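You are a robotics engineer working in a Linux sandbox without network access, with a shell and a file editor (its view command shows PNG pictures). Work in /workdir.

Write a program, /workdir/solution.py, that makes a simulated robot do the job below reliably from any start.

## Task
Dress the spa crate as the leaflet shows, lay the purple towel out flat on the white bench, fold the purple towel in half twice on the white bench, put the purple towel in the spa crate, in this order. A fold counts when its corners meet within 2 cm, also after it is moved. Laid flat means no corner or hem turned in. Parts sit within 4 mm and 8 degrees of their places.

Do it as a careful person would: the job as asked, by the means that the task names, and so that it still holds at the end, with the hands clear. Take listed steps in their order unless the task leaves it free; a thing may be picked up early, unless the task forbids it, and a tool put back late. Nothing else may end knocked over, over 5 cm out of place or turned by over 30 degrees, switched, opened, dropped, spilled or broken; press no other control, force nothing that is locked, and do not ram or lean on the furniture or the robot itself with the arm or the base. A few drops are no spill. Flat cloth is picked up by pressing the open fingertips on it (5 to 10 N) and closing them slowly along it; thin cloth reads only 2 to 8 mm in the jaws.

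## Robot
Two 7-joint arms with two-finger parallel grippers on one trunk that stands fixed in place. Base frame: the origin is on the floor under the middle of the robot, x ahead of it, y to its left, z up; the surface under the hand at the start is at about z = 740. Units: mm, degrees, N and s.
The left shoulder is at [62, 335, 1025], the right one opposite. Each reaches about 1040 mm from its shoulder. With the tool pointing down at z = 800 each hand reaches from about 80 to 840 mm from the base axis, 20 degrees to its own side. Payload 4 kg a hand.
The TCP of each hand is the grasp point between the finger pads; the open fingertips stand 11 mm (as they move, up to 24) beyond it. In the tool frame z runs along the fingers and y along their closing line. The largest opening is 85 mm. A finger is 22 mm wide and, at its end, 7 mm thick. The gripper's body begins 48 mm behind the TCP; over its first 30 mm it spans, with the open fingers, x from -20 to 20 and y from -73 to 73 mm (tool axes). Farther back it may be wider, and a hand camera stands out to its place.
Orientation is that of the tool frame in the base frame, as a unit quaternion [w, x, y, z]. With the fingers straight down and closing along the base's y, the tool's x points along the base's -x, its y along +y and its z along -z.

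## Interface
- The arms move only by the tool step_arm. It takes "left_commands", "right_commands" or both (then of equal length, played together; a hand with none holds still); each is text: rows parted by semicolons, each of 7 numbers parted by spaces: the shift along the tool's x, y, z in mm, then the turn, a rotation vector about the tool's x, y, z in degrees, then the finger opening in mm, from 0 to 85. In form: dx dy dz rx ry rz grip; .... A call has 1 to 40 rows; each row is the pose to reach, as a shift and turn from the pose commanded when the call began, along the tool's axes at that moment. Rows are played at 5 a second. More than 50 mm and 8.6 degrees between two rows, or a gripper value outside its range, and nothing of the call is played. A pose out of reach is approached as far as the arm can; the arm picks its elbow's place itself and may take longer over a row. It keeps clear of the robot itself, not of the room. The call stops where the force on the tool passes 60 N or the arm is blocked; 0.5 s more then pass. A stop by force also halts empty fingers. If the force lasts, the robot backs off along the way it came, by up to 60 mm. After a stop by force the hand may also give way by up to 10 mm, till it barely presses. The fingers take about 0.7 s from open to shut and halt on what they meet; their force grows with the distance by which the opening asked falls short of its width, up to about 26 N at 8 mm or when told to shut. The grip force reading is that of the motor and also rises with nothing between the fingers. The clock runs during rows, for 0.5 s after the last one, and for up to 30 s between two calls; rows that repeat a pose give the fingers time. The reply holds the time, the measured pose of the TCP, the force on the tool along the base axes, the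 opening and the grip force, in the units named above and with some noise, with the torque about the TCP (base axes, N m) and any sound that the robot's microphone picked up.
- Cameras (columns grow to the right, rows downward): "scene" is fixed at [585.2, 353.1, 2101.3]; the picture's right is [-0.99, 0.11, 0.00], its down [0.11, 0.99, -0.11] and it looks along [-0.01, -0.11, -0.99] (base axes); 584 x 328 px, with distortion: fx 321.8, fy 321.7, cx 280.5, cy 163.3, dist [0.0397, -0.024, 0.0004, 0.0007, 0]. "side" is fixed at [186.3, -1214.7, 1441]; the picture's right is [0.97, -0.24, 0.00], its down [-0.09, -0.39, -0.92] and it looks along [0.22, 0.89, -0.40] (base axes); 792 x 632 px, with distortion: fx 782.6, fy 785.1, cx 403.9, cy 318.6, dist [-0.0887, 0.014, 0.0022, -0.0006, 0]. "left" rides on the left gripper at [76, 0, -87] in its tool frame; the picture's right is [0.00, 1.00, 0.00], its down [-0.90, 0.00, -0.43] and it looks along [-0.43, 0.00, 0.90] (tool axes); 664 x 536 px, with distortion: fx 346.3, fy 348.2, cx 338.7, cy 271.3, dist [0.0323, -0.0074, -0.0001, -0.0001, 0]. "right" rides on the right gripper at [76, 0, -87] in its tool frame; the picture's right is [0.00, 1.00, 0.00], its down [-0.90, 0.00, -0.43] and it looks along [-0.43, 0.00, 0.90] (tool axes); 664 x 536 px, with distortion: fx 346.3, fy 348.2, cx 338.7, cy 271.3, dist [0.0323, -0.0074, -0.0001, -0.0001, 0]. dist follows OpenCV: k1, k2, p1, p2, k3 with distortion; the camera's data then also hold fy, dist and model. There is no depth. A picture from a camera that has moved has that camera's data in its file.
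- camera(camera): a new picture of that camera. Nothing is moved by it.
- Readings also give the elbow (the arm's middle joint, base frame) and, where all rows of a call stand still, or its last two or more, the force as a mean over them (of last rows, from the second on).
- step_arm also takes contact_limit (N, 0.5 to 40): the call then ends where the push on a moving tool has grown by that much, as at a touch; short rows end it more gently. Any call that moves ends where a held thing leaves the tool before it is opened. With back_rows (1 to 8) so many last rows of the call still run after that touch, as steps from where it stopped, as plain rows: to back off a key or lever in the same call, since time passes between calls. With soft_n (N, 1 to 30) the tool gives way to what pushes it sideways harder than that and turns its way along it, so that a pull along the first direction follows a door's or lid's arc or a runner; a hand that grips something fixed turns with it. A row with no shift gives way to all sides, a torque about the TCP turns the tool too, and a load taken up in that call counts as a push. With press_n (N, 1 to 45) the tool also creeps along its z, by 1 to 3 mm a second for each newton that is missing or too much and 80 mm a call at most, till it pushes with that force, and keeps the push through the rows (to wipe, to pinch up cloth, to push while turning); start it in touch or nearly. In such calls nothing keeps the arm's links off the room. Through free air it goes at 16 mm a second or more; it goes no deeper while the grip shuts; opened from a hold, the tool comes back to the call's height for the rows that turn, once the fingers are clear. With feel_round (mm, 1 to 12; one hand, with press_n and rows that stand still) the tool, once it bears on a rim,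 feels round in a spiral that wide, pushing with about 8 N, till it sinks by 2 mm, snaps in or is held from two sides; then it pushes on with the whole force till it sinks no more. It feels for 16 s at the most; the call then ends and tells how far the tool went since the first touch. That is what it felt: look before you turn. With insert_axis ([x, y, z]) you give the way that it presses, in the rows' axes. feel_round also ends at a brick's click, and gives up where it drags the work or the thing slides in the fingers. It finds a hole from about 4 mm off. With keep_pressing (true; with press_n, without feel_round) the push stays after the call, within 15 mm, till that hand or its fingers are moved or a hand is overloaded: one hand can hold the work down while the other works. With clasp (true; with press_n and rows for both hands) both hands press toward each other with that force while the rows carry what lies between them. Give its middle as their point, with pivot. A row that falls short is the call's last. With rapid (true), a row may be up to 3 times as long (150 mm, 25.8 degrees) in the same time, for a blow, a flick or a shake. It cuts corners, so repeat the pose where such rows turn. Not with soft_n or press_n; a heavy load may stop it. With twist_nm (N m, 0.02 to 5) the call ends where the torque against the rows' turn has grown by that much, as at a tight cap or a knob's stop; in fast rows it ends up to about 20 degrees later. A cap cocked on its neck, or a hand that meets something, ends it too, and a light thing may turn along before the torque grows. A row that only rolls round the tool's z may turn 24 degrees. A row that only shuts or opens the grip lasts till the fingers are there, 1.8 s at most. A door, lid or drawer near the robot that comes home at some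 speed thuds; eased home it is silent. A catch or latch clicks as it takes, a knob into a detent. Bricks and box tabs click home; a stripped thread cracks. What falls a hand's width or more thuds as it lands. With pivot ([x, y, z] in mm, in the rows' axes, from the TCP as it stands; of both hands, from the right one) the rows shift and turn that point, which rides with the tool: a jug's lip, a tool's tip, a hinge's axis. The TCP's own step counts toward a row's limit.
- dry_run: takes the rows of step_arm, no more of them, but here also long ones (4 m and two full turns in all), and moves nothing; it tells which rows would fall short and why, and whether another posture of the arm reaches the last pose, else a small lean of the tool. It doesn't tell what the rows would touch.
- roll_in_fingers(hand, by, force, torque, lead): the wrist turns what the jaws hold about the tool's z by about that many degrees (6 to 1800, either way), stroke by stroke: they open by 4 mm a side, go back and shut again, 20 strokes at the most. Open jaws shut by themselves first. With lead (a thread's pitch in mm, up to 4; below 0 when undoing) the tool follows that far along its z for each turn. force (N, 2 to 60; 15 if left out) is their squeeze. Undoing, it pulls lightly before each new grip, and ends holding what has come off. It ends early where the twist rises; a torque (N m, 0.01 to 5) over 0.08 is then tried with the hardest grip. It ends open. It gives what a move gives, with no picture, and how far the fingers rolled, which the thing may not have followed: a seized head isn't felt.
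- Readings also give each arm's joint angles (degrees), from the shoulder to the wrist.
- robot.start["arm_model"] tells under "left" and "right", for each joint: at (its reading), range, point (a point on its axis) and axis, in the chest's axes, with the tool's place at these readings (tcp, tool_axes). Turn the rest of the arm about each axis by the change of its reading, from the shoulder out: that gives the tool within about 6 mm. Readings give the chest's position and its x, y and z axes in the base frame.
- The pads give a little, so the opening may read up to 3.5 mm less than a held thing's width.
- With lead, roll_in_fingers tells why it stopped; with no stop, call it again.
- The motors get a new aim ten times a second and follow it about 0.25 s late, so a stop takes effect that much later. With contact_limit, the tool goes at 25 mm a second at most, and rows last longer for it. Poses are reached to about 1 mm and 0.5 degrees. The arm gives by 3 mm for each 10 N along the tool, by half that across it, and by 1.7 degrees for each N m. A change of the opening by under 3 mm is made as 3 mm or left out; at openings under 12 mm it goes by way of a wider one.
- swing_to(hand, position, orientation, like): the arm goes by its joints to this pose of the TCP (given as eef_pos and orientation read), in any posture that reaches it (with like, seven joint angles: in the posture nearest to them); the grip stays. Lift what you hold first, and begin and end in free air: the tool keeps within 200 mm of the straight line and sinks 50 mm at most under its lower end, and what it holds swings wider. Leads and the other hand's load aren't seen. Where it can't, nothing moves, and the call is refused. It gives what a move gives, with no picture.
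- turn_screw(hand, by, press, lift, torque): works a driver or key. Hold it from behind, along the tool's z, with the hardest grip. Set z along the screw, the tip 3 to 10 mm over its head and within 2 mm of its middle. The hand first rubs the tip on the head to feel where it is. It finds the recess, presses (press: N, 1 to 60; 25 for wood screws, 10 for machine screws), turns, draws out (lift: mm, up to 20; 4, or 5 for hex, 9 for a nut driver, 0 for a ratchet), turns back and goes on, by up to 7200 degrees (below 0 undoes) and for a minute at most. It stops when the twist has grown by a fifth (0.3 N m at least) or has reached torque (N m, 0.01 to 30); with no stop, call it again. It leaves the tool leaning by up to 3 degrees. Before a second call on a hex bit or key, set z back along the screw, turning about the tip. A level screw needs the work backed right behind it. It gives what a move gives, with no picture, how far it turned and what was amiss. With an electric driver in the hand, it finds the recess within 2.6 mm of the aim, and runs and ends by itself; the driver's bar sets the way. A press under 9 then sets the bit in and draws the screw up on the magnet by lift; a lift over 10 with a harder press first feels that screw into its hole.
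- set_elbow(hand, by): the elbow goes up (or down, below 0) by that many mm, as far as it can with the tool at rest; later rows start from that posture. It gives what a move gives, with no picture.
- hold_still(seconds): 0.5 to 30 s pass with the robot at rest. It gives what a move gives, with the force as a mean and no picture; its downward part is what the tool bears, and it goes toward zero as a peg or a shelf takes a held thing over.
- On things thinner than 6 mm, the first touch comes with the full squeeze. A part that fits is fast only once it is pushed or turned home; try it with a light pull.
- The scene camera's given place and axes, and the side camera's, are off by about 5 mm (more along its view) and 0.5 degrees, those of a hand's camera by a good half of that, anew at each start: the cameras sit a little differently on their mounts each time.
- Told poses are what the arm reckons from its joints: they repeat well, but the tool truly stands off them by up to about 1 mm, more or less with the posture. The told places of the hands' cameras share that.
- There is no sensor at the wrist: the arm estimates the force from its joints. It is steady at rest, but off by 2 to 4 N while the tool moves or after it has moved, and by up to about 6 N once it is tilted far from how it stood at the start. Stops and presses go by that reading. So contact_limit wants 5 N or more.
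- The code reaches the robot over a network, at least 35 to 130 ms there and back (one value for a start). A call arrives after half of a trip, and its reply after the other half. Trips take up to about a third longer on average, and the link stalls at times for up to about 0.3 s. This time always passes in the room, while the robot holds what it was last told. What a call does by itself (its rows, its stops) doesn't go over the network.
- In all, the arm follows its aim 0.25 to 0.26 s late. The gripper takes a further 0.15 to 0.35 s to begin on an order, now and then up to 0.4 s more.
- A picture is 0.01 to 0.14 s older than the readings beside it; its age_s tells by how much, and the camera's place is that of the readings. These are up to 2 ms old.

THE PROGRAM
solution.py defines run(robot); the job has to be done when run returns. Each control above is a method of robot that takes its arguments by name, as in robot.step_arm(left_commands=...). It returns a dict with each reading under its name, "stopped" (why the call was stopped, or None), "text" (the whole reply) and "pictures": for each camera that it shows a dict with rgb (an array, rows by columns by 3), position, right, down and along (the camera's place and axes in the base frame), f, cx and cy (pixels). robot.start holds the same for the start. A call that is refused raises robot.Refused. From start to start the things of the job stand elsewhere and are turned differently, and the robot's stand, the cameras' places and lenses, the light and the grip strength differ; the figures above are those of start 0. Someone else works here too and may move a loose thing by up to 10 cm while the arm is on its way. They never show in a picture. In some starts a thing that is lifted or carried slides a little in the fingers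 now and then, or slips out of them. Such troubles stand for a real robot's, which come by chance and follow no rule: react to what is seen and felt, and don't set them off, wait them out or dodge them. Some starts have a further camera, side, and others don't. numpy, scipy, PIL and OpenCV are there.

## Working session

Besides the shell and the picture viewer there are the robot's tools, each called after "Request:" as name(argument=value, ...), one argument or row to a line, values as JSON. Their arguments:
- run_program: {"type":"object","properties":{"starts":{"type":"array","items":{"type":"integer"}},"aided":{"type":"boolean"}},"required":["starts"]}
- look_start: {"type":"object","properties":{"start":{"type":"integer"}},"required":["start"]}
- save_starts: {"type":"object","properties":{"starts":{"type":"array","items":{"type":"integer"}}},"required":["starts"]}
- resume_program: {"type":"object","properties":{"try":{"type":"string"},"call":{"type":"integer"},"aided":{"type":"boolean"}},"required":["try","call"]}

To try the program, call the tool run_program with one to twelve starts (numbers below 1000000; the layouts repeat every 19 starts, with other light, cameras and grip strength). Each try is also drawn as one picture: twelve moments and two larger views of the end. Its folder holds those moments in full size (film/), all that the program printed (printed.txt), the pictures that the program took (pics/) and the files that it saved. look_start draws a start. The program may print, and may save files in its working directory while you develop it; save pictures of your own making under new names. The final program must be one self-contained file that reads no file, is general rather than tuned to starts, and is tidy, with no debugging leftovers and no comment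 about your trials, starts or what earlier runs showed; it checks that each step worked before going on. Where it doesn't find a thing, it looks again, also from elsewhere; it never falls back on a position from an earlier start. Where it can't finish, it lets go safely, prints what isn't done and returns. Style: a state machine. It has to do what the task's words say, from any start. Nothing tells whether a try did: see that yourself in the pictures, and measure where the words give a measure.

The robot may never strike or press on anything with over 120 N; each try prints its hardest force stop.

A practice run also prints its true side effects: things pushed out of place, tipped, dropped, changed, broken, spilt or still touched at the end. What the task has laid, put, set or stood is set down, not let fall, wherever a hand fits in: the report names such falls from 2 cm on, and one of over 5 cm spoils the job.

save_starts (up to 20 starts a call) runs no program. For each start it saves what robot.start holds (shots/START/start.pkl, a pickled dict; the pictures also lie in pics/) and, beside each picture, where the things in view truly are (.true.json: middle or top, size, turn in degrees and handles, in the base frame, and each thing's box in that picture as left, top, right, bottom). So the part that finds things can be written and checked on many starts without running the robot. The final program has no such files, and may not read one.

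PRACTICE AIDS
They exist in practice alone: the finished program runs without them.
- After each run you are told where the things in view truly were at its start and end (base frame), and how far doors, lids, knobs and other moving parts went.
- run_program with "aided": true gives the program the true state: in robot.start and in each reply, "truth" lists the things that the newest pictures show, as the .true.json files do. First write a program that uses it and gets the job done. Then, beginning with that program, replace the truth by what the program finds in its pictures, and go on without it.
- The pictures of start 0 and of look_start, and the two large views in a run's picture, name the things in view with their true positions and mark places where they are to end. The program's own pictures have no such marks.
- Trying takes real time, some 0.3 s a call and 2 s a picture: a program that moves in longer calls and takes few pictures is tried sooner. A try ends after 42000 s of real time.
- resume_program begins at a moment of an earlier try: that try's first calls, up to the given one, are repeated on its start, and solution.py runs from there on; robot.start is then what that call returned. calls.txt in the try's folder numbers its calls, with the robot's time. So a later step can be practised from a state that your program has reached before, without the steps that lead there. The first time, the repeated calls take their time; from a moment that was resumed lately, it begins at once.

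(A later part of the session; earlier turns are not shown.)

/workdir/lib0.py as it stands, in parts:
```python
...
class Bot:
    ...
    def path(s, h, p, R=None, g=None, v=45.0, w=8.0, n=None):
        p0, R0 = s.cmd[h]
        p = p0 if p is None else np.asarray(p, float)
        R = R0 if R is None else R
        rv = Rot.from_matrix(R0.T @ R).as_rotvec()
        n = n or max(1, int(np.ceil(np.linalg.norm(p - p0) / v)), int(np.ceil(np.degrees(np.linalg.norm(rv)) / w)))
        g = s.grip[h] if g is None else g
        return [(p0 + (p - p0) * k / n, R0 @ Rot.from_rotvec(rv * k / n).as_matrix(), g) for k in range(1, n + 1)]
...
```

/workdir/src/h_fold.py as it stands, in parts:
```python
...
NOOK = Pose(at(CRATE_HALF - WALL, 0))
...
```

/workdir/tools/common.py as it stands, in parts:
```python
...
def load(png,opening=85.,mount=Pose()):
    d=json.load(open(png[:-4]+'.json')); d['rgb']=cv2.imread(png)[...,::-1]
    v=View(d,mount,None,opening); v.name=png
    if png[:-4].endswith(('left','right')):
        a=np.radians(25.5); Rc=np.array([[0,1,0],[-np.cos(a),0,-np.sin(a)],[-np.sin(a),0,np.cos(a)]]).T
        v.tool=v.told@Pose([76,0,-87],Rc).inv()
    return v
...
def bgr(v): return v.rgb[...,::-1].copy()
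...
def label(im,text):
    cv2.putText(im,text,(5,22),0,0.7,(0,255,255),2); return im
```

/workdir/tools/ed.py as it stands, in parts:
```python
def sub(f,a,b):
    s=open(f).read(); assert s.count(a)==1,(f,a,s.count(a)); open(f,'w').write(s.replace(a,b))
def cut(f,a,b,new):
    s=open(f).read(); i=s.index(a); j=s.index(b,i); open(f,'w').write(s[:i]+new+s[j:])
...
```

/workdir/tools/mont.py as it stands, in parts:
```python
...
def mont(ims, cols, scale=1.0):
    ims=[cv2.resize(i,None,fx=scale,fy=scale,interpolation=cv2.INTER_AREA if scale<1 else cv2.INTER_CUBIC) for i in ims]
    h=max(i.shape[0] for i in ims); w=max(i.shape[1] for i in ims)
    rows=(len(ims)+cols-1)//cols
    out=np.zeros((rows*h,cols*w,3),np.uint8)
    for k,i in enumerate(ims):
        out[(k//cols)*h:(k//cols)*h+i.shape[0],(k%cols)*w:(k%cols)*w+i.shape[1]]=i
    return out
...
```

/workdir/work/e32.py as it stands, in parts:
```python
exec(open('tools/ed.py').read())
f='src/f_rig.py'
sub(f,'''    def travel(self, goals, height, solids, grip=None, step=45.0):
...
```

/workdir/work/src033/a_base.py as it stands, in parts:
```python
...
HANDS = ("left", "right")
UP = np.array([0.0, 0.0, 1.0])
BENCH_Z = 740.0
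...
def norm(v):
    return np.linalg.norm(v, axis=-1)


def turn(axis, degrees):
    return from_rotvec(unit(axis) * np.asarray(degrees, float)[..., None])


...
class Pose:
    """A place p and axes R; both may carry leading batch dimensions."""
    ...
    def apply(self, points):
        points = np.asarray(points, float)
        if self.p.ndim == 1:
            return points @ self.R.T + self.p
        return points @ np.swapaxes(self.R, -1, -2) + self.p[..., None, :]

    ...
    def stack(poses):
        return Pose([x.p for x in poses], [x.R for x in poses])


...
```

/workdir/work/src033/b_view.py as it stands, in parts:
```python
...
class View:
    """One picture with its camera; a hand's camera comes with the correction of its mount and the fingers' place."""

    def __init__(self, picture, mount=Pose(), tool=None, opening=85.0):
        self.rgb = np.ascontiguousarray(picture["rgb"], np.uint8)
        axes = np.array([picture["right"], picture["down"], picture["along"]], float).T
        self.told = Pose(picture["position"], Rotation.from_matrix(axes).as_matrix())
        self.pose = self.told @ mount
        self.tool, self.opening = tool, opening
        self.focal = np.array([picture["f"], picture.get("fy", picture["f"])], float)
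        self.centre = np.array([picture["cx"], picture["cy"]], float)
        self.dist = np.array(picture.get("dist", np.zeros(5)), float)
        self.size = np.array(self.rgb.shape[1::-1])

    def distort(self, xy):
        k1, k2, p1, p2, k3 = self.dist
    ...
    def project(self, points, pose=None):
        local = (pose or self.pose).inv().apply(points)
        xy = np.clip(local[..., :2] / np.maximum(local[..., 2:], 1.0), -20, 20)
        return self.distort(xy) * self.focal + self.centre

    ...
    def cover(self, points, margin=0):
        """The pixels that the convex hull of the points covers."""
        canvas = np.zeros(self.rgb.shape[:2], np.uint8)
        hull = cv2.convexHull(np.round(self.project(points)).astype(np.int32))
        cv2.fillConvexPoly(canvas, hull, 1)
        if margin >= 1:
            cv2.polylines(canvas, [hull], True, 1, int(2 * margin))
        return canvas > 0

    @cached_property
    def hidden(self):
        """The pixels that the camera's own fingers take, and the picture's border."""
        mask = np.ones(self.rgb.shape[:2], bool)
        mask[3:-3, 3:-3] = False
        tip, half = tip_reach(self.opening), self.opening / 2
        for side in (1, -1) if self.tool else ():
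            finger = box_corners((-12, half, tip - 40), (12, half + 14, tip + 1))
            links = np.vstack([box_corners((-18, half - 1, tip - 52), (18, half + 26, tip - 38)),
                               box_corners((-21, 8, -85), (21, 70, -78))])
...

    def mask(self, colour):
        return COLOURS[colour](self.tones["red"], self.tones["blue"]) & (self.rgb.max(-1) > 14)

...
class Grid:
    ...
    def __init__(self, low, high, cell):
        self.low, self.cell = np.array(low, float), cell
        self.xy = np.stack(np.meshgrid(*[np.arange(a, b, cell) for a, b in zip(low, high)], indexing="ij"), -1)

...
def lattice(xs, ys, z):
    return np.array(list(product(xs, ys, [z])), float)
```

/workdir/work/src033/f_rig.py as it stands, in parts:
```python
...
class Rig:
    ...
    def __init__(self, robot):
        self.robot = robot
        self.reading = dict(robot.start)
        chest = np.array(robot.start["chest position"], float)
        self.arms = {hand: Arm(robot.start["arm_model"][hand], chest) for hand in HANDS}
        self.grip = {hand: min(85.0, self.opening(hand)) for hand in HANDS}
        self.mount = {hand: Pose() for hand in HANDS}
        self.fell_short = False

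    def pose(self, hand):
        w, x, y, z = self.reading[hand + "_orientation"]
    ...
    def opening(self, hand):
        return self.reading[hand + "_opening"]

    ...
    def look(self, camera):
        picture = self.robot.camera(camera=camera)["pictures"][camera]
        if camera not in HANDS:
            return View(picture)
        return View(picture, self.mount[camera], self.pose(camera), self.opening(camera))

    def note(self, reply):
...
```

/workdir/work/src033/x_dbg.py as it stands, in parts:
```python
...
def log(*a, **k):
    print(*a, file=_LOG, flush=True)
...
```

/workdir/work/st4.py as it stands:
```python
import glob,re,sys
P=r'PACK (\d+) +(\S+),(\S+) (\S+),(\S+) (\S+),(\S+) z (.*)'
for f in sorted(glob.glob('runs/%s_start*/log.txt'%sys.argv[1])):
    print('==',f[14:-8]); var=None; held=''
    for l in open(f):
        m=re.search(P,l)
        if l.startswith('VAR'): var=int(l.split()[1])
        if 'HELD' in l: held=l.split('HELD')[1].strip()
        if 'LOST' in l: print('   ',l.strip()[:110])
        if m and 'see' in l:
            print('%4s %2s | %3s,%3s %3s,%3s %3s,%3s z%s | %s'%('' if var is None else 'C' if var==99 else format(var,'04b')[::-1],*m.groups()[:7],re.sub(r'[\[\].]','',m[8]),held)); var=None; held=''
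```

```bash
cd /workdir && cat > work/e1.py <<'E'
exec(open('tools/ed.py').read())
b='src/b_view.py'; f='src/f_rig.py'
sub(b,'def __init__(self, picture, mount=Pose(), tool=None, opening=85.0):','def __init__(self, picture, mount=Pose(), tool=None, opening=85.0, white=None):')
sub(b,'''        self.size = np.array(self.rgb.shape[1::-1])
''','''        self.size = np.array(self.rgb.shape[1::-1])
        self.white = white or self.bench_tint()
''')
cut(b,'''    @cached_property
    def tones(self):''','''    def mask(self, colour):''','''    def raw_tones(self):
        """Redness and blueness (log ratios to green) and log brightness."""
        level = np.log(cv2.GaussianBlur(self.rgb.astype(np.float32), (0, 0), 0.7) + 4)
        return level[..., 0] - level[..., 1], level[..., 2] - level[..., 1], level[..., 1]

    def bench_tint(self):
        """What this camera makes of white, from a picture that shows much of the bench."""
        red, blue, light = self.raw_tones()
        bench = self.cover(lattice((220, 700), (-380, 760), BENCH_Z)) & ~self.hidden
        bench &= light > np.percentile(light[bench], 90) - 0.22
        return np.median(red[bench]), np.median(blue[bench])

    @cached_property
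    def tones(self):
        """The raw tones, set against the white bench."""
        red, blue, light = self.raw_tones()
        pale = (np.hypot(red - self.white[0], blue - self.white[1]) < 0.11) & (self.rgb[..., 1] > 110)
        white = (np.median(red[pale]), np.median(blue[pale])) if pale.mean() > 0.05 else self.white
        return {"red": red - white[0], "blue": blue - white[1], "light": light}

''')
sub(f,'''        self.fell_short = False

    def pose''','''        self.white, self.fell_short = {}, False

    def pose''')
sub(f,'''        if camera not in HANDS:
            return View(picture)
        return View(picture, self.mount[camera], self.pose(camera), self.opening(camera))
''','''        rider = (self.mount[camera], self.pose(camera), self.opening(camera)) if camera in HANDS else ()
        view = View(picture, *rider, white=self.white.get(camera))
        self.white[camera] = view.white
        return view
''')
E
cat tools/ed.py; python work/e1.py; sed -n '/def bench_tint/,/def steps/p' src/b_view.py
cat > work/wb2.py <<'E'
exec(open('/workdir/tools/common.py').read())
for s in range(310,322):
    print(s,[np.round(load(sorted(glob.glob(f'runs/033_start{s}/pics/*_{cam}.png'))[1]).white,2) for cam in ('scene','left','right')])
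E
python work/wb2.py
cat > work/post.py <<'E'
exec(open('/workdir/tools/common.py').read())
C={310:(568,73,86),311:(531,115,174),312:(499,97,-168),313:(583,104,-162),314:(633,65,103),316:(473,117,59),317:(438,105,149),318:(577,108,-113),319:(540,124,170),320:(515,131,161),321:(594,70,88)}
ims=[]
for s,(x,y,a) in C.items():
    P=Pose((x,y,740),turn(UP,a)); N=P@NOOK; got=[]
    for f in sorted(glob.glob(f'runs/033_start{s}/pics/*_left.png'),key=lambda f:int(os.path.basename(f).split('_')[0]))[-22:]:
        d=json.load(open(f[:-4]+'.json')); p=np.array(d['position'])
        if p[2]<1030 and norm((p-N.apply((-15,-15,0)))[:2])<45: got.append(f)
    print(s,[os.path.basename(f) for f in got])
    for f in got[-2:]:
        d=json.load(open(f[:-4]+'.json')); d['rgb']=cv2.imread(f)[...,::-1]; v=View(d,white=(0,0))
        g=np.stack(np.meshgrid(np.arange(-175,20,.8),np.arange(-150,20,.8),indexing='ij'),-1); pts=N.apply(np.dstack([g,np.full(g.shape[:2],22.)]))
        px=v.project(pts).astype(np.float32); im=cv2.remap(bgr(v),px[...,0],px[...,1],cv2.INTER_CUBIC)
        ims.append(label(im,str(s)))
cv2.imwrite('work/a.png',mont(ims,8,1.0))
E
python work/post.py
```

```text
def sub(f,a,b):
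    s=open(f).read(); assert s.count(a)==1,(f,a,s.count(a)); open(f,'w').write(s.replace(a,b))
def cut(f,a,b,new):
    s=open(f).read(); i=s.index(a); j=s.index(b,i); open(f,'w').write(s[:i]+new+s[j:])
h,t,g,x='src/h_fold.py','src/e_towel.py','src/g_dress.py','src/x_dbg.py'
    def bench_tint(self):
        """What this camera makes of white, from a picture that shows much of the bench."""
        red, blue, light = self.raw_tones()
        bench = self.cover(lattice((220, 700), (-380, 760), BENCH_Z)) & ~self.hidden
        bench &= light > np.percentile(light[bench], 90) - 0.22
        return np.median(red[bench]), np.median(blue[bench])

    @cached_property
    def tones(self):
        """The raw tones, set against the white bench."""
        red, blue, light = self.raw_tones()
        pale = (np.hypot(red - self.white[0], blue - self.white[1]) < 0.11) & (self.rgb[..., 1] > 110)
        white = (np.median(red[pale]), np.median(blue[pale])) if pale.mean() > 0.05 else self.white
        return {"red": red - white[0], "blue": blue - white[1], "light": light}

    def mask(self, colour):
        return COLOURS[colour](self.tones["red"], self.tones["blue"]) & (self.rgb.max(-1) > 14)

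    def steps(self, pixels, normals, reach, covered, tones=None):
310 [array([ 0.15, -0.15], dtype=float32), array([ 0.15, -0.14], dtype=float32), array([ 0.11, -0.13], dtype=float32)]
311 [array([ 0.15, -0.14], dtype=float32), array([ 0.16, -0.15], dtype=float32), array([ 0.16, -0.14], dtype=float32)]
312 [array([ 0.16, -0.15], dtype=float32), array([ 0.17, -0.17], dtype=float32), array([ 0.2, -0.2], dtype=float32)]
313 [array([ 0.2, -0.2], dtype=float32), array([ 0.19, -0.19], dtype=float32), array([ 0.18, -0.19], dtype=float32)]
314 [array([ 0.18, -0.17], dtype=float32), array([ 0.17, -0.18], dtype=float32), array([ 0.16, -0.17], dtype=float32)]
315 [array([ 0.13, -0.14], dtype=float32), array([ 0.17, -0.16], dtype=float32), array([ 0.08, -0.11], dtype=float32)]
316 [array([ 0.16, -0.14], dtype=float32), array([ 0.14, -0.13], dtype=float32), array([ 0.2 , -0.15], dtype=float32)]
317 [array([ 0.16, -0.17], dtype=float32), array([ 0.17, -0.17], dtype=float32), array([ 0.16, -0.16], dtype=float32)]
318 [array([ 0.21, -0.17], dtype=float32), array([-0.1,  0. ], dtype=float32), array([ 0.26, -0.21], dtype=float32)]
319 [array([ 0.19, -0.17], dtype=float32), array([ 0.2 , -0.19], dtype=float32), array([ 0.18, -0.18], dtype=float32)]
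320 [array([ 0.2 , -0.16], dtype=float32), array([ 0.1 , -0.15], dtype=float32), array([ 0.17, -0.19], dtype=float32)]
321 [array([ 0.19, -0.16], dtype=float32), array([ 0.22, -0.17], dtype=float32), array([ 0.21, -0.19], dtype=float32)]
310 ['667_left.png', '679_left.png']
311 ['908_left.png', '920_left.png']
312 ['391_left.png', '404_left.png']
313 ['885_left.png', '897_left.png']
314 ['742_left.png', '756_left.png']
316 ['420_left.png', '433_left.png']
317 ['372_left.png', '384_left.png']
318 ['522_left.png', '535_left.png']
319 ['809_left.png', '822_left.png']
320 ['370_left.png', '382_left.png']
321 ['366_left.png', '380_left.png']
```

View /workdir/work/a.png

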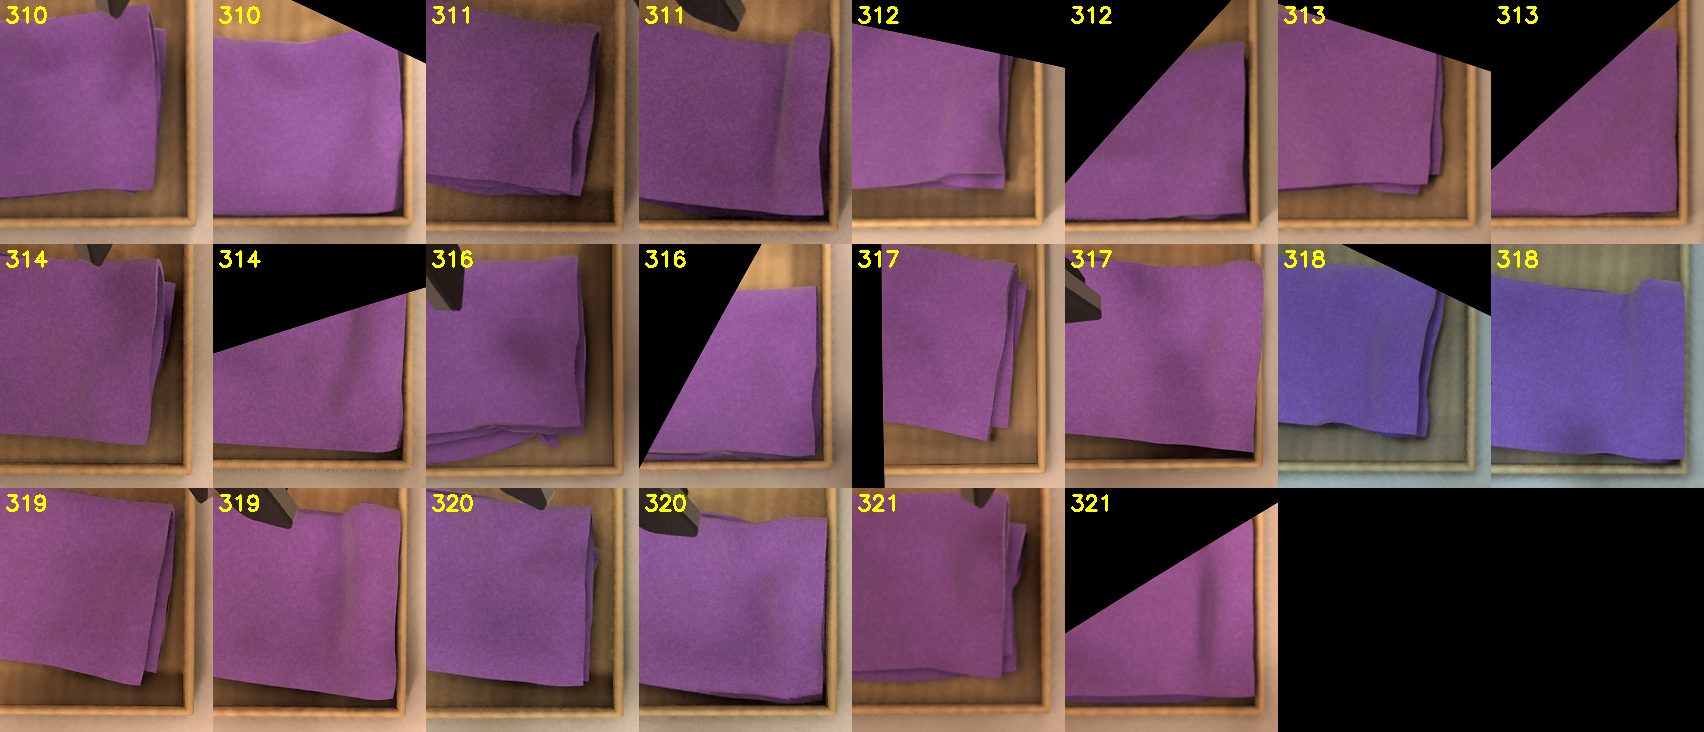

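```bash
cd /workdir; ls runs | cut -c1-3 | sort | uniq -c | tail -9 | tr '\n' ' '; echo; f=$(ls runs/030_*/solution.py | head -1); sed -n '/^Dresser.see_bow_in_hand = /,$p' $f | cut -c1-220 | head -90
```

```text
     12 025      12 026      12 027      12 028      12 029      12 030      12 031      12 032      12 033 
Dresser.see_bow_in_hand = see_bow_in_hand
BASE = dict(TUNE)
FACTORS = [(dict(bite=71), dict(bite=79)), (dict(inset=42), dict(inset=58)), (dict(open=58), dict(open=80)), (dict(lean=-8, tip=12, z=14), dict(lean=-20, tip=20, z=9))]
def run(robot):
    job = Job(Spy(robot)); rig = job.rig; N = Counter()
    K = [101, 102, 103, 104, 105, 107, 109, 112, 113, 115, 117, 118].index(START); real = job.stow; HOME = []
    def tune(last=False):
        v = (K * 7 + N['s'] * 5 + (K // 4) * 2) % 16
        TUNE.update(BASE)
        if not last:
            for i, f in enumerate(FACTORS): TUNE.update(f[v >> i & 1])
        log('VAR', 99 if last else v)
    def bench_stow():
        tune(); N['s'] += 1; frame = job.outline.box[0]; hold, depth = job.hold(); start = frame @ hold
        p = plan_pinch(rig.arms['left'], job.obstacles(), start.p, start.R[:, 0], min(85, TUNE['bite'] + 13), TUNE['rest'])
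        job.pinch({'left': p}, least=6)
        job.carry({'left': [(start.apply((70 - depth, 0, depth + m)), p.side, 0 * UP) for m in (0, 110)]}, 20)
        rig.look('scene'); k = tcorners()[LAYERS] - job.held_point('left'); log('  HELD', *['%.0f,%.0f,%.0f' % tuple(start.R.T @ c) for c in k], 'r%.0f' % rig.opening('left'))
        job.trail(HOME[0] @ hold, p.side + wrap(HOME[0].yaw - frame.yaw), depth)
        return job.study
    def stow():
        if not HOME: HOME[:] = [job.outline.box[0]]
        if rig.robot.t < 560 and N['s'] < 8: return bench_stow
        tune(True)
        return real()
    def done():
        job.watch_crate('left'); job.see_layers(job.stowed, FLOOR)
    job.stow, job.check_stowed = stow, done
    drive(job, towel_only(job), 640); log('END t=%.0f' % job.rig.robot.t, tw(), gaps())
```

```bash
cd /workdir && python work/st4.py 030 | cut -c1-100 | head -90; grep -n -A14 "def square_up" work/src031/h_fold.py | cut -c1-170
```

```text
== 101
      9 |  -8, +0  -6, +5  +1, +4 z 3  9 15 21 | 
0000 14 |  -2, +2  -5, +9  +6,+13 z 3  9 10 18 | 9,-39,3 8,-31,11 9,-30,16 13,-40,25 r14
1010 15 |  -9, -0 -11,+10  +1, +7 z 3  9 10 15 | 7,-34,3 10,-33,10 12,-29,11 15,-39,20 r17
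0101 28 | +16, -9 +14, +4 +28, +4 z 3  9  7 13 | 32,-37,8 10,-44,11 16,-40,18 11,-53,26 r15
1111 22 | -12, -7 -15, +8  -0,+12 z3 9 5 9 | 30,-42,10 14,-45,17 21,-36,16 27,-49,25 r17
0010 37 | -24, +5 -31,+21 -14,+18 z 3  9  9 16 | 6,-42,-2 3,-32,12 6,-25,6 16,-37,12 r16
1001 38 | -22, +4 -28,+25 -10,+36 z 3 10  5 18 | 13,-38,2 3,-18,15 6,-13,10 13,-30,21 r14
0111 31 | -22,-12 -30, -6 -13,+12 z 3 21 11 29 | 38,-53,-4 8,-44,23 16,-35,18 18,-53,29 r14
1100 40 | -21, +9 -31,+25 -14,+27 z 4 11  3 10 | 39,-45,12 7,-35,17 11,-24,13 19,-45,27 r13
   C 49 | -32,+19 -40,+28 -24,+39 z10 19  8 18 | 
== 102
     19 |  +1, +2  +4, -8  -6,-16 z 3  8 15 21 | 
1110 20 |  -2,+11  +5, -5  -2, -9 z 3  7 15 21 | 21,-42,11 27,-42,17 13,-48,50 -23,-38,56 r14
0011 13 |  -2,+12  +5, +4  -2, +4 z 3  7 26 35 | 16,-35,11 19,-30,15 3,-39,41 -12,-29,47 r14
1000  8 |  -2, +7  +2, +3  -3, +1 z 4  6 31 43 | 14,-34,1 17,-33,7 16,-38,40 -11,-32,59 r15
0110 12 |  +0, +2  +2, -7  -2,-10 z 8 20 35 46 | 25,-46,8 28,-41,10 7,-48,48 -18,-40,59 r15
1101 14 |  -2, +1  +1,-10  -0,-13 z 4 24 34 40 | 15,-48,5 24,-46,22 11,-47,52 -22,-43,61 r15
0000 27 |  -0,-14  -0,-26  -5,-26 z 3 27 36 42 | 15,-38,3 13,-34,26 -6,-36,45 -11,-32,46 r12
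1010 23 |  -7, -3  -9,-16 -16,-17 z 3 21 30 36 | 17,-36,4 13,-34,29 -8,-33,50 -11,-28,55 r14
0101 32 | -10, -7  -7,-29 -11,-30 z 3  9 16 21 | 28,-51,3 23,-44,21 -1,-48,44 -14,-37,50 r12
   C 41 | -11, -8  -7,-36 -18,-37 z 8 14 20 26 | 
== 103
     19 |  +1, +9  +2,+19  +2, +4 z 3  8 14 29 | 
0111 20 |  +5, +9  +7,+19 +13, +8 z 3  3  3 25 | 23,-43,5 26,-43,15 30,-40,19 -10,-53,47 r13
1100 16 |  -5, +8  -5,+15  +5, +2 z 3  6  8 26 | 14,-49,8 25,-45,13 31,-41,11 18,-55,39 r15
0001 24 |  +5,+12  +2,+23 +10,+15 z 3  3  3 20 | 11,-31,0 11,-29,7 17,-25,7 7,-38,42 r12
1011 14 |  +4, +6  -1,+14  +7, +8 z 3  6  6 27 | 4,-30,9 8,-35,9 17,-28,6 16,-35,29 r16
0100 17 |  -0, +8  -4,+16  +0,+15 z 3  3  5 22 | 12,-48,5 22,-48,10 26,-39,6 21,-42,36 r15
1110 17 |  -1, +7  -4,+13  -3,+17 z 3  3  4 23 | 8,-53,8 19,-50,9 23,-45,7 23,-45,24 r16
0011 18 |  +3, +7  -1,+15  +1,+18 z 3  5  7 23 | 9,-37,2 13,-35,8 16,-30,6 15,-29,24 r15
1000 24 |  -5,+12 -10,+22 -11,+18 z 3  6  8 16 | 4,-40,6 9,-40,10 13,-35,8 16,-35,23 r16
   C 23 |  -6, +9 -10,+21 -12,+17 z 8 11 13 21 | 
== 104
== 105
     20 |  -2, +6  -8, +2  -9,-13 z 3  8 19 26 | 
0111 24 |  -1,+10  -7,+23  -8,+14 z 7  3 12 43 | 23,-57,1 24,-53,7 21,-46,26 -22,-49,46 r13
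1100 29 |  -5, +3 -12,+27  -9,+22 z 9  3 11 36 | 14,-58,18 25,-51,3 28,-46,12 15,-50,56 r17
0001 25 |  -1, +0 -11,+22  -6,+20 z11  3  8 36 | 10,-42,9 16,-35,-2 18,-29,9 3,-37,61 r18
1011 36 |  -4, -5 -12,+20  -9,+30 z 9  3  3 30 | 8,-43,15 13,-39,-1 17,-29,6 17,-33,38 r18
0100 22 |  -2, +4 -11,+19 -10,+17 z22  3  9 34 | 17,-62,16 22,-53,4 26,-45,17 22,-46,42 r18
1110 26 |  -7, -0 -17,+20 -14,+19 z18  3  6 33 | 9,-64,16 19,-53,3 22,-44,11 20,-45,40 r18
0011 34 |  -9, -5 -19,+25 -17,+27 z15  3  3 27 | 2,-48,14 10,-37,-3 16,-26,5 18,-27,30 r18
   C 30 |  -4,-13  -8,+16  -8,+17 z20  8 12 31 | 
== 107
    LOST at ['line 2037, in spread', 'line 2368, in pinch', 'line 1840, in pinch'] [48.1, 48.3]
    LOST at ['line 2037, in spread', 'line 2368, in pinch', 'line 1840, in pinch'] [48.1, 48.3]
     10 |  +2, +1  -7, +5  +2, +1 z 5 12 15 19 | 
1010 21 |  +3, +1  -7,+19  +4,+19 z 3  8 20 29 | 9,-25,5 11,-28,10 6,-23,15 16,-31,32 r14
0101 28 |  +3, -3 -12,+21  +1,+23 z 3  8  6 16 | 38,-42,11 20,-54,18 19,-36,33 14,-50,50 r14
   C 30 |  +1, -8 -15,+17  -3,+21 z 8 14 12 21 | 
== 109
    LOST at ['line 2007, in catch'] [3.1, 85.2]
     17 |  +8, +4  +2,+15 +10, -0 z 3  9 16 19 | 
0011 29 |  +6, +1  +5, -0 +28, +9 z 3  6 11 40 | 24,3,-16 18,-19,-7 5,-22,4 3,-51,17 r12
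1000 24 |  +4, +9  -2,+21 +18, +8 z 3  8  8 14 | 7,-16,-0 9,-24,6 9,-23,14 14,-43,46 r14
0110 24 |  +4, +1  -4,+14 +17, +2 z 3 10  7 20 | 9,-35,-2 14,-34,3 20,-27,5 8,-58,34 r14
1101 27 |  +6, -0  -6,+17 +15, +1 z 3  9  8 15 | 11,-37,5 16,-38,10 20,-28,5 15,-50,35 r16
0000 28 |  +2, +8  -7,+24 +15, +7 z 3  7  6 14 | 5,-19,-10 5,-28,-2 13,-14,-6 5,-49,32 r13
   C 27 |  +4, +4  -4,+17 +17, +0 z 8 12 15 19 | 
== 112
     19 |  -1, +4  -0, +5 +11,-10 z 3  9 15 19 | 
1100 24 |  -5,+14  -6,+23  +9, +7 z 3  4  7 16 | 16,-40,-4 18,-37,3 24,-36,13 -5,-61,37 r13
0001 39 |  -4,+29  -4,+39 +13,+28 z 8  3  9 33 | 3,-29,2 6,-24,2 8,-25,4 -9,-43,49 r15
1011 35 |  -7,+13  -7,+34 +12,+29 z 3  3  5 34 | 3,-28,2 6,-21,1 7,-22,6 -9,-39,58 r16
0100 38 |  -9,+37  -6,+38 +12,+24 z 3  8 18 31 | 11,-40,-3 11,-34,4 17,-34,12 -20,-50,58 r15
1110 34 |  -3,+32  -4,+34 +11,+18 z 3 15 22 30 | 13,-35,-1 10,-34,8 16,-35,22 -31,-44,58 r14
0011 34 | +10,+29  +9,+33 +26,+21 z11  5 11 31 | 2,-13,5 6,-22,13 5,-23,24 -12,-37,44 r12
1000 44 |  +0,+39  -0,+44 +17,+34 z 9  3 12 29 | 1,-14,12 6,-23,10 7,-23,16 -10,-37,56 r15
0110 37 |  -2,+33  -1,+37 +14,+23 z 8  6 16 28 | 4,-28,5 13,-35,12 19,-28,21 -26,-37,59 r14
   C 50 |  -6,+45  -6,+50 +14,+32 z13 14 23 36 | 
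== 113
    LOST at ['line 1973, in hold_up', 'line 1855, in check_hold'] [0.0, 85.1]
    LOST at ['line 2037, in spread', 'line 2368, in pinch', 'line 1840, in pinch'] [48.3, 48.3]
     10 |  -4, +4  -1, +7 -10, +3 z 3  9 15 21 | 
0011  9 |  -0, -1  +1, +4  -7, +5 z 3  9 13 19 | 13,-35,-3 17,-32,11 19,-34,17 5,-32,37 r16
1000 44 |  -6,+36 -11,+32 -16,+40 z 8  3  8 21 | 16,-35,-1 9,-36,14 16,-34,19 16,-25,24 r16
0110 22 |  -7,+21  -5,+16 -11,+15 z 3  5 13 19 | 12,-58,6 26,-46,1 24,-45,16 23,-41,28 r16
1101 19 |  -4,+19  -1,+14  -8,+15 z 3  4 12 17 | 10,-56,8 18,-50,5 19,-51,21 21,-43,30 r17
0000 21 |  -7,+20  -6,+17 -11,+16 z 3  5 11 18 | 5,-39,4 13,-34,4 13,-38,15 16,-29,20 r18
   C 23 |  -7,+22  -6,+13 -12,+13 z 8 10 18 24 | 
== 115
     14 |  +3, +3  -1,+11  -1, -3 z 3  9 18 21 | 
1100 30 |  +1,+14  -8,+29  -4,+15 z 3  3  5 17 | 19,-46,6 26,-45,15 30,-38,19 1,-53,45 r15
0001 36 |  -1,+21 -13,+33  -5,+23 z 3  9  7 27 | 8,-41,4 17,-39,4 18,-30,5 3,-43,47 r15
1011 46 |  +2,+18  -9,+45  +1,+40 z 3  3  3 27 | 7,-40,-7 15,-40,3 18,-29,5 8,-42,51 r16
0100 44 |  +4,+23 -10,+43  -0,+38 z 3  3  3 26 | 16,-52,-7 21,-55,5 28,-41,9 14,-54,36 r15
1110 42 |  +5,+28 -11,+40  -2,+35 z 3  5  4 25 | 17,-53,1 22,-57,15 27,-42,15 18,-51,42 r16
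0011 37 | +15,+16  +2,+37 +11,+35 z 2  7  3 26 | 11,-32,-11 15,-40,3 13,-25,3 13,-35,35 r14
   C 38 |  +4,+27 -10,+36  -0,+30 z 8 12 10 33 | 
390:    def square_up(self):
391-        """Slides the towel into the nook, where the walls line its layers up."""
392-        nook, meeting, proud = self.see_nook()
393-        if proud is not None:
394-            self.slide(meeting, nook.apply((8, 8, 0)) - meeting.top)
395-        return self.check_stowed
396-
397-    def slide(self, meeting, way):
398-        rig, opening = self.rig, TUNE["opening"]
399-        spot = meeting.top - TUNE["back"] * meeting.outs.sum(0) + (FLOOR + TUNE["press"]) * UP
400-        sides = bearing(meeting.outs.sum(0)) + np.arange(0, 360, 180 if opening else 45)
401-        options = [carry_pose(rig.arms["left"], self.obstacles(), spot + way, side, opening=opening) for side in sides]
402-        tool = max(options, key=lambda option: option[1] - 0.03 * angle_between(option[0].R[:, 0], rig.pose("left").R[:, 0]))[0]
403-        tool = finger_pose(spot, tool.R, opening)
404-        self.go("left", tool.moved(70 * UP), grip=opening)
```

```bash
cd /workdir && grep -n "TUNE *=" -A3 runs/031_start210/solution.py | cut -c1-250 | head; sed -n '/^Dresser.see_bow_in_hand = /,$p' runs/031_start210/solution.py | cut -c1-200 | head -40; for d in runs/031_start*; do echo == $d; grep -E "square_up|layers .* f2|NOOK|VAR|slide" $d/log.txt | sed -e 's/undererr.*proud/proud/' -e 's/#[0-9]*//' -e 's/f2 try0 TRUE//' | cut -c1-120 | tail -7; done
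```

```text
1806:TUNE = dict(gate=30, opening=0, press=15, back=58)
1807-
1808-
1809-class Lost(Exception):
Dresser.see_bow_in_hand = see_bow_in_hand
STARTS = [201, 202, 203, 204, 205, 206, 207, 208, 209, 210, 211, 213]
def run(robot):
    job = Job(Spy(robot)); rig = job.rig; K = STARTS.index(START); T = []
    TUNE.update(opening=(0, 36)[K % 2], press=(13, 18)[K // 2 % 2], back=(48, 62, 80)[K // 4]); log('TUNE', TUNE)
    def nook_log(word):
        c = KNOWN['spa crate']; C = Pose(at(c['centre'], 740), turn(UP, c['yaw'])) @ NOOK; k = C.inv().apply(tcorners()[LAYERS])
        log('  NOOK', word, 'max %.0f' % max(norm((a - b)[:2]) for a in k for b in k), *['%.0f,%.0f,%.0f' % tuple(v) for v in k], 'mid', C.inv().apply(KNOWN['purple towel']['centre']).round(), 'crate'
    def square_up():
        nook, m, proud = job.see_nook(); nook_log('laid')
        for stage in range(4):
            if proud is None: m.top = at(tcorners()[LAYERS[3]], 740)
            way = nook.apply((-2, -2, 0)) - m.top if stage == 0 else 10 * m.outs.sum(0)
            job.slide(m, way); m.under = nook.apply((-10, -10, 0))
            proud = job.see_layers(m, FLOOR); nook_log('d=%d' % (10 * stage))
            if stage in (1, 3):
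                o = job.see_towel(); log('  CHECK', o.is_folded(2), np.abs(job.scene.crate.inv().apply(o.rim)).max(0).round())
        return job.check_job
    study = job.study
    def limited():
        if not T: T.append(rig.robot.t); dress_report()
        if rig.robot.t - T[0] > 300 and not job.folds: return None
        return study()
    limited.__name__ = 'study'; job.square_up, job.study = square_up, limited
    drive(job, job.survey, 1300); dress_report(); log('END t=%.0f' % job.rig.robot.t, tw(), gaps())
== runs/031_start201
== runs/031_start202
== runs/031_start203
== runs/031_start204
== runs/031_start205
  NOOK d=0 max 13 -19,-3,8 -24,-8,19 -28,-3,13 -15,3,45 mid [-88. -81.  21.] crate [539.0, 124.0] 170.0
    layers   -5,-4 +1,-8 +19,+6 max 26 z [ 8 20 13 43] proud +0,-1 true +0,+0
  NOOK d=10 max 26 -19,-3,8 -24,-8,20 -28,-3,13 -14,16,43 mid [-80. -75.  22.] crate [539.0, 124.0] 170.0
    layers   -3,-6 +1,-9 +24,+8 max 30 z [11 23 16 40] proud +1,+1 true +0,+0
  NOOK d=20 max 30 -15,-3,11 -21,-6,23 -25,-3,16 -7,20,40 mid [-74. -71.  22.] crate [539.0, 124.0] 170.0
    layers   -4,-5 +1,-8 +23,+13 max 33 z [12 22 16 30] proud +0,+1 true +0,+0
  NOOK d=30 max 33 -10,-4,12 -16,-8,22 -19,-3,16 3,20,30 mid [-69. -68.  23.] crate [539.0, 124.0] 170.0
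== runs/031_start206
  NOOK d=0 max 19 -18,-13,11 -25,-8,8 -14,-3,8 -7,-3,36 mid [-89. -84.  19.] crate [513.0, 130.0] 161.0
    layers   +4,-8 +9,+3 +20,+15 max 27 z [11  8  8 39] proud -0,+0 true +0,+0
  NOOK d=10 max 27 -17,-11,11 -25,-8,8 -14,-3,8 -3,8,39 mid [-79. -78.  20.] crate [513.0, 130.0] 161.0
    layers   +4,-8 +8,+3 +20,+18 max 30 z [15 11 11 39] proud +1,-2 true +0,+0
  NOOK d=20 max 30 -13,-11,15 -20,-7,11 -10,-3,11 5,9,39 mid [-70. -73.  21.] crate [513.0, 130.0] 161.0
    layers   +3,-7 +7,+3 +19,+19 max 31 z [18 14 14 37] proud +1,-1 true +0,+0
  NOOK d=30 max 31 -5,-10,18 -13,-7,14 -3,-3,14 14,9,37 mid [-62. -71.  22.] crate [510.0, 129.0] 162.0
== runs/031_start207
  NOOK d=0 max 29 -10,-18,8 -19,-4,14 -9,-31,22 -16,-26,26 mid [ -86. -112.   17.] crate [594.0, 72.0] 89.0
    layers   +14,-9 -13,+1 -8,-5 max 29 z [ 8 14 22 26] proud +21,+5 true +22,+6
  NOOK d=10 max 29 -10,-18,8 -19,-4,14 -9,-31,22 -15,-26,26 mid [ -86. -112.   17.] crate [594.0, 72.0] 89.0
    layers   +14,-9 -13,+1 -8,-5 max 29 z [ 8 14 22 26] proud +20,+6 true +22,+6
  NOOK d=20 max 29 -10,-18,8 -19,-4,14 -9,-31,22 -15,-26,26 mid [ -86. -112.   17.] crate [594.0, 72.0] 89.0
    layers   +14,-10 -14,+1 -8,-6 max 30 z [ 8 14 22 26] proud +20,+5 true +22,+7
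  NOOK d=30 max 30 -9,-17,8 -19,-3,14 -8,-31,22 -15,-25,26 mid [ -86. -112.   17.] crate [594.0, 72.0] 89.0
== runs/031_start208
== runs/031_start209
== runs/031_start210
  NOOK d=0 max 18 -7,-5,8 -20,-9,14 -22,-3,10 -4,-3,32 mid [-77. -92.  19.] crate [499.0, 94.0] 95.0
    layers   -4,-12 +1,-15 +1,+4 max 19 z [ 8 13 10 31] proud +1,+1 true +1,+0
  NOOK d=10 max 19 -6,-4,8 -18,-8,13 -21,-3,10 -2,-4,31 mid [-72. -86.  19.] crate [499.0, 94.0] 95.0
    layers   -5,-12 +0,-14 -0,+3 max 17 z [ 8 13 10 30] proud +2,+1 true +0,+0
  NOOK d=20 max 17 -5,-3,8 -17,-8,13 -19,-3,10 -2,-4,30 mid [-70. -83.  20.] crate [499.0, 94.0] 95.0
    layers   -5,-12 +0,-14 -0,+2 max 16 z [ 8 13 10 28] proud +2,+1 true +0,+0
  NOOK d=30 max 16 -5,-4,8 -17,-9,13 -19,-4,10 -3,-5,28 mid [-69. -81.  20.] crate [498.0, 94.0] 95.0
== runs/031_start211
  NOOK d=0 max 37 -47,-2,8 -12,-12,18 -23,-3,8 -15,-2,36 mid [-91. -89.  20.] crate [527.0, 111.0] -108.0
    layers   -7,+36 -2,+24 -0,+33 max 37 z [ 7 19  9 36] proud -1,+4 true +0,+3
  NOOK d=10 max 37 -47,-2,7 -11,-9,19 -23,-3,9 -15,-2,36 mid [-86. -84.  21.] crate [527.0, 111.0] -108.0
    layers   -7,+37 -0,+25 -1,+33 max 38 z [ 7 19 10 35] proud -2,+3 true +1,+4
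  NOOK d=20 max 38 -47,-2,7 -10,-9,19 -22,-2,10 -14,-3,35 mid [-82. -81.  21.] crate [527.0, 111.0] -108.0
    layers   -8,+38 -0,+26 -1,+34 max 39 z [ 7 18  9 35] proud -1,+3 true +1,+4
  NOOK d=30 max 39 -47,-2,7 -9,-9,18 -21,-2,9 -13,-2,35 mid [-81. -81.  22.] crate [527.0, 111.0] -108.0
== runs/031_start213
  NOOK d=0 max 13 -3,-5,8 -3,-4,14 -9,-16,23 -2,-15,29 mid [ -73. -102.   18.] crate [499.0, 68.0] -88.0
    layers   +1,-1 -11,-7 -9,-0 max 13 z [ 8 14 23 29] proud +11,+0 true +10,+0
  NOOK d=10 max 13 -2,-5,8 -3,-4,14 -9,-16,23 -2,-14,29 mid [ -72. -102.   18.] crate [499.0, 68.0] -88.0
    layers   +2,-1 -10,-6 -9,-0 max 13 z [ 8 14 23 29] proud +11,+0 true +11,+0
  NOOK d=20 max 13 -2,-5,8 -3,-3,14 -8,-15,23 -2,-14,29 mid [-71. -99.  19.] crate [499.0, 68.0] -88.0
    layers   +2,-1 -10,-6 -9,-0 max 13 z [ 8 14 23 28] proud +11,+0 true +11,+0
  NOOK d=30 max 13 -2,-5,8 -3,-3,14 -8,-15,23 -2,-14,28 mid [-71. -99.  19.] crate [499.0, 68.0] -88.0
```

```bash
cd /workdir && diff work/src032/h_fold.py src/h_fold.py | cut -c1-200; diff work/src032/e_towel.py src/e_towel.py; grep -n "def tip_reach" -A6 src/*.py | cut -c1-160; grep -n "def plan_view" -A32 src/e_plan.py | cut -c1-170; grep -n "def clearance" -B22 -A16 src/e_plan.py | cut -c1-170; grep -n "CRATE_HALF\b.*=\|^WALL\|POCKET_X\|INSERT" src/c_crate.py | head
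```

```text
9a10
> FOLD_AIMS = {"left": ((-6, 0), (6.5, 10)), "right": ((-1, -11), (10, 9))}
11d11
< PATIENCE = 36000.0
257c257,259
<         """Both hands take the near corners to the far ones. The upper half goes a little to the left, as the next fold shifts it back."""
---
>         """Both hands take the near corners to the far ones.
> 
>         The upper half goes a little to the left, as the next fold shifts it back, and leaves the lowest corner just in sight."""
261,262c263,264
<         for hand, side, near, far, shift in zip(HANDS, (1, -1), tips[1::-1], tips[:1:-1], (1, -12)):
<             meetings[hand] = Meeting(np.array([ahead, side * left]), far.place - HEM_BULGE[0] * ahead, (-1, shift))
---
>         for hand, side, near, far in zip(HANDS, (1, -1), tips[1::-1], tips[:1:-1]):
>             meetings[hand] = Meeting(np.array([ahead, side * left]), far.place - HEM_BULGE[0] * ahead, *FOLD_AIMS[hand])
268c270
<         for hand, side, flap in zip(HANDS, (1, -1), (24, 43)):
---
>         for hand, side, flap in zip(HANDS, (1, -1), (32, 43)):
304c306
<             if norm((np.maximum(proud, 0) + np.maximum(off, 0)) / (20, 14)) > 1 + 0.04 * self.tries["folding the towel"]:
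---
>             if norm((proud.clip(0) + off.clip(0) * (1, 1.5)) / (19, 17)) > 1 + 0.03 * self.tries["folding the towel"]:
307c309
<             off = np.where(proud > 3, -proud, np.maximum(off, -2))
---
>             off = np.where(proud > 3, -proud, np.maximum(off, -proud))
309c311
<             if norm(meeting.miss / (10, 9)) > 1 + 0.1 * meeting.tries or norm(off) > 17:
---
>             if norm(meeting.miss / meeting.leeway) > 1 + 0.1 * meeting.tries or norm(off) > 17:
325c327
<         meeting.relaid = not thin and (single or meeting.miss[0] < -6)
---
>         meeting.relaid = not thin and (single or meeting.miss[0] + meeting.aim[0] < -7)
355c357
<         goal = meeting.under - 49 * ahead - 58 * left
---
>         goal = meeting.under - 53 * ahead - 58 * left
372c374,379
<         self.pinch({"left": pinch}, least=10)
---
>         self.pinch({"left": pinch}, least=0)
>         if rig.opening("left") < 11.7 - 0.4 * self.tries["taking all layers"]:
>             self.tries["taking all layers"] += 1
>             rig.shift("left", -24 * UP, step=12)
>             self.release({"left": start.R[:, 0]}, 52, 14)
>             return self.start_over
416c423,424
<         if self.stowed and self.folds == 2 and outline.is_folded(2) and self.scene.crate_holds(outline.rim, 15):
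---
>         neat = outline.is_folded(2) and outline.box[1][0] < 161 + 4 * self.tries["putting the towel in the crate"]
>         if self.stowed and self.folds == 2 and neat and self.scene.crate_holds(outline.rim, 15):
418c426
<             if proud is not None and norm(np.maximum(proud, meeting.outs @ (meeting.top - nook.p) + 4).clip(0)) < 18:
---
>             if proud is not None and norm(np.maximum(proud, meeting.outs @ (meeting.top - nook.p) + 4).clip(0)) < 16:
435a444,446
> PATIENCE_SECONDS = 6500.0
> 
> 
467c478
<         state, deadline = self.survey, time.monotonic() + PATIENCE
---
>         state, deadline = self.survey, time.monotonic() + PATIENCE_SECONDS
134c134
<         return bool(self.corners()) and size[0] < 175 and (390 < size[1] < 450 if folds == 1 else 190 < size[1] < 260)
---
>         return bool(self.corners()) and size[0] < 175 and (390 < size[1] < 450 if folds == 1 else 180 < size[1] < 260)
287c287,288
<     `height` is where the fingers get the upper layer alone, and `flap` how far beyond them its corner comes to lie."""
---
>     `leeway` is the miss that will do, `height` where the fingers get the upper layer alone,
>     and `flap` how far beyond them its corner comes to lie."""
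290a292
>     leeway: tuple = (10, 9)
295c297
<     flap: tuple = (27, 20)
---
>     flap: tuple = (30, 20)
src/a_base.py:174:def tip_reach(opening):
src/a_base.py-175-    """How far the fingertips stand beyond the TCP."""
src/a_base.py-176-    return 24.2 - 57.15 + np.sqrt(57.15 ** 2 - (opening / 2 - 5.5) ** 2)
248:def plan_view(arm, scene, target, distance, slant, near, unlike=(), unlike_rolls=(), low=CLEAR_Z):
249-    """A pose that shows the target above the fingers from about that slant, and from other sides than given."""
250-    side, lean, toward = np.array(list(product(np.arange(0.0, 360, 20), (0, 12, 24, 36, 48), np.arange(0.0, 360, 30)))).T
251-    axes = tilted(side, lean, toward)
252-    gaze = axes @ GAZE
253-    tools = Pose(target - distance * gaze - axes @ CAMERA_PLACE, axes)
254-    floor = Solid.span(Pose(), (0, -1000, 0), (1000, 1000, low))
255-    merit = np.minimum(arm.ease(tools), 22) + 3 * np.minimum(clearance(tools, 85, [floor, *scene.solids()]), 15)
256-    merit -= 0.6 * np.abs(angle_between(gaze, -UP) - slant) + 0.015 * norm(tools.p - near.p)
257-    merit -= 0.04 * angle_between(axes[:, :, 0], near.R[:, 0]) + 0.05 * np.abs(axes[:, 2, 1]) * 90
258-    for eye in unlike:
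259-        merit += 30 * np.minimum(np.abs(np.cross(gaze, unit(target - eye))[:, 2]) / 0.3, 1)
260-    for other in unlike_rolls:
261-        merit += 0.3 * np.minimum(angle_between(axes[:, :, 0], other.R[:, 0]), 100)
262-    return tools[np.where(arm.ease(tools) > 8, merit, merit - 100).argmax()]
77-                solids += part_solids(part, self.place_of(part))
78-        return solids
79-
80-    def solids(self, without=None):
81-        return [BENCH, *SURROUNDINGS, *self.things(without)]
82-
83-
84-FINGER_BALLS = 14
85-
86-
87-def hand_balls(opening):
88-    """Balls that fill the hand, the fingers' first: their middles in the tool's frame, and their radii."""
89-    half, tip = np.asarray(opening) / 2, tip_reach(np.asarray(opening))
90-    finger = [(x, half + 4, tip - 3.5, 4) for x in (-7.5, 0, 7.5)]
91-    finger += [(x, half + r, tip - back, r) for x in (-5, 5) for back, r in ((16, 6.5), (30, 8))]
92-    sides = [(0, half + 13, tip - 48, 17), (0, 44 + half / 5, -65, 24), (0, 22, -68, 22), (81, 12, -97, 30)]
93-    balls = [(x, side * y, z, r) for group in (finger, sides) for x, y, z, r in group for side in (1, -1)]
94-    balls += [(0, 0, -68, 22), (50, 0, -125, 28)] + [(0, 0, z, 50) for z in range(-120, -330, -50)]
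95-    return (np.stack([np.stack(np.broadcast_arrays(x, y, z, half)[:3], -1) for x, y, z, _ in balls], -2),
96-            np.array([ball[3] for ball in balls]))
97-
98-
99:def clearance(tools, opening, solids, first=0):
100-    """How far the hand keeps from the solids, up to 40 mm."""
101-    middles, radii = hand_balls(opening)
102-    points, room = tools.apply(middles)[..., first:, :], np.full(tools.p.shape[:-1], 40.0)
103-    for solid in solids:
104-        if room.size and solid.distance(tools.p).min() < 420:
105-            room = np.minimum(room, (solid.distance(points) - radii[first:]).min(-1))
106-    return room
107-
108-
109-# ---------------------------------------------------------------- choosing grasps and views
110-
111-class Grasps:
112-    """The ways to take a part as it rests: tool poses in the part's frame, the widths taken and each one's worth."""
113-
114-    def __init__(self, part, pose):
115-        up = pose.R[2]
6:CRATE_HALF, WALL, RIM, FLOOR = np.array([135.0, 131.0]), 6.0, 36.0, 5.0
7:INSERT_EDGE, INSERT_TOP, POCKET_X, POCKET_FLOOR = -68.0, 27.0, -99.0, 8.0
50:                line(normal, half - WALL, INSERT_TOP, 15 - length, length - 15 if normal[0] else -76, -1, "blue")
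51:    if eye[0] < INSERT_EDGE:
52:        line((1, 0), INSERT_EDGE, INSERT_TOP, -105, 105, -1, "blue")
56:                edges.append((np.array([POCKET_X, y, INSERT_TOP]) + size * way, way, "light"))
59:            line((side, 0), side * POCKET_X + size[0], INSERT_TOP, y - 10, y + 10, 1, "light", 6)
60:            line((0, side), side * y + size[1], INSERT_TOP, POCKET_X - 22, POCKET_X + 22, 1, "light", 6)
```

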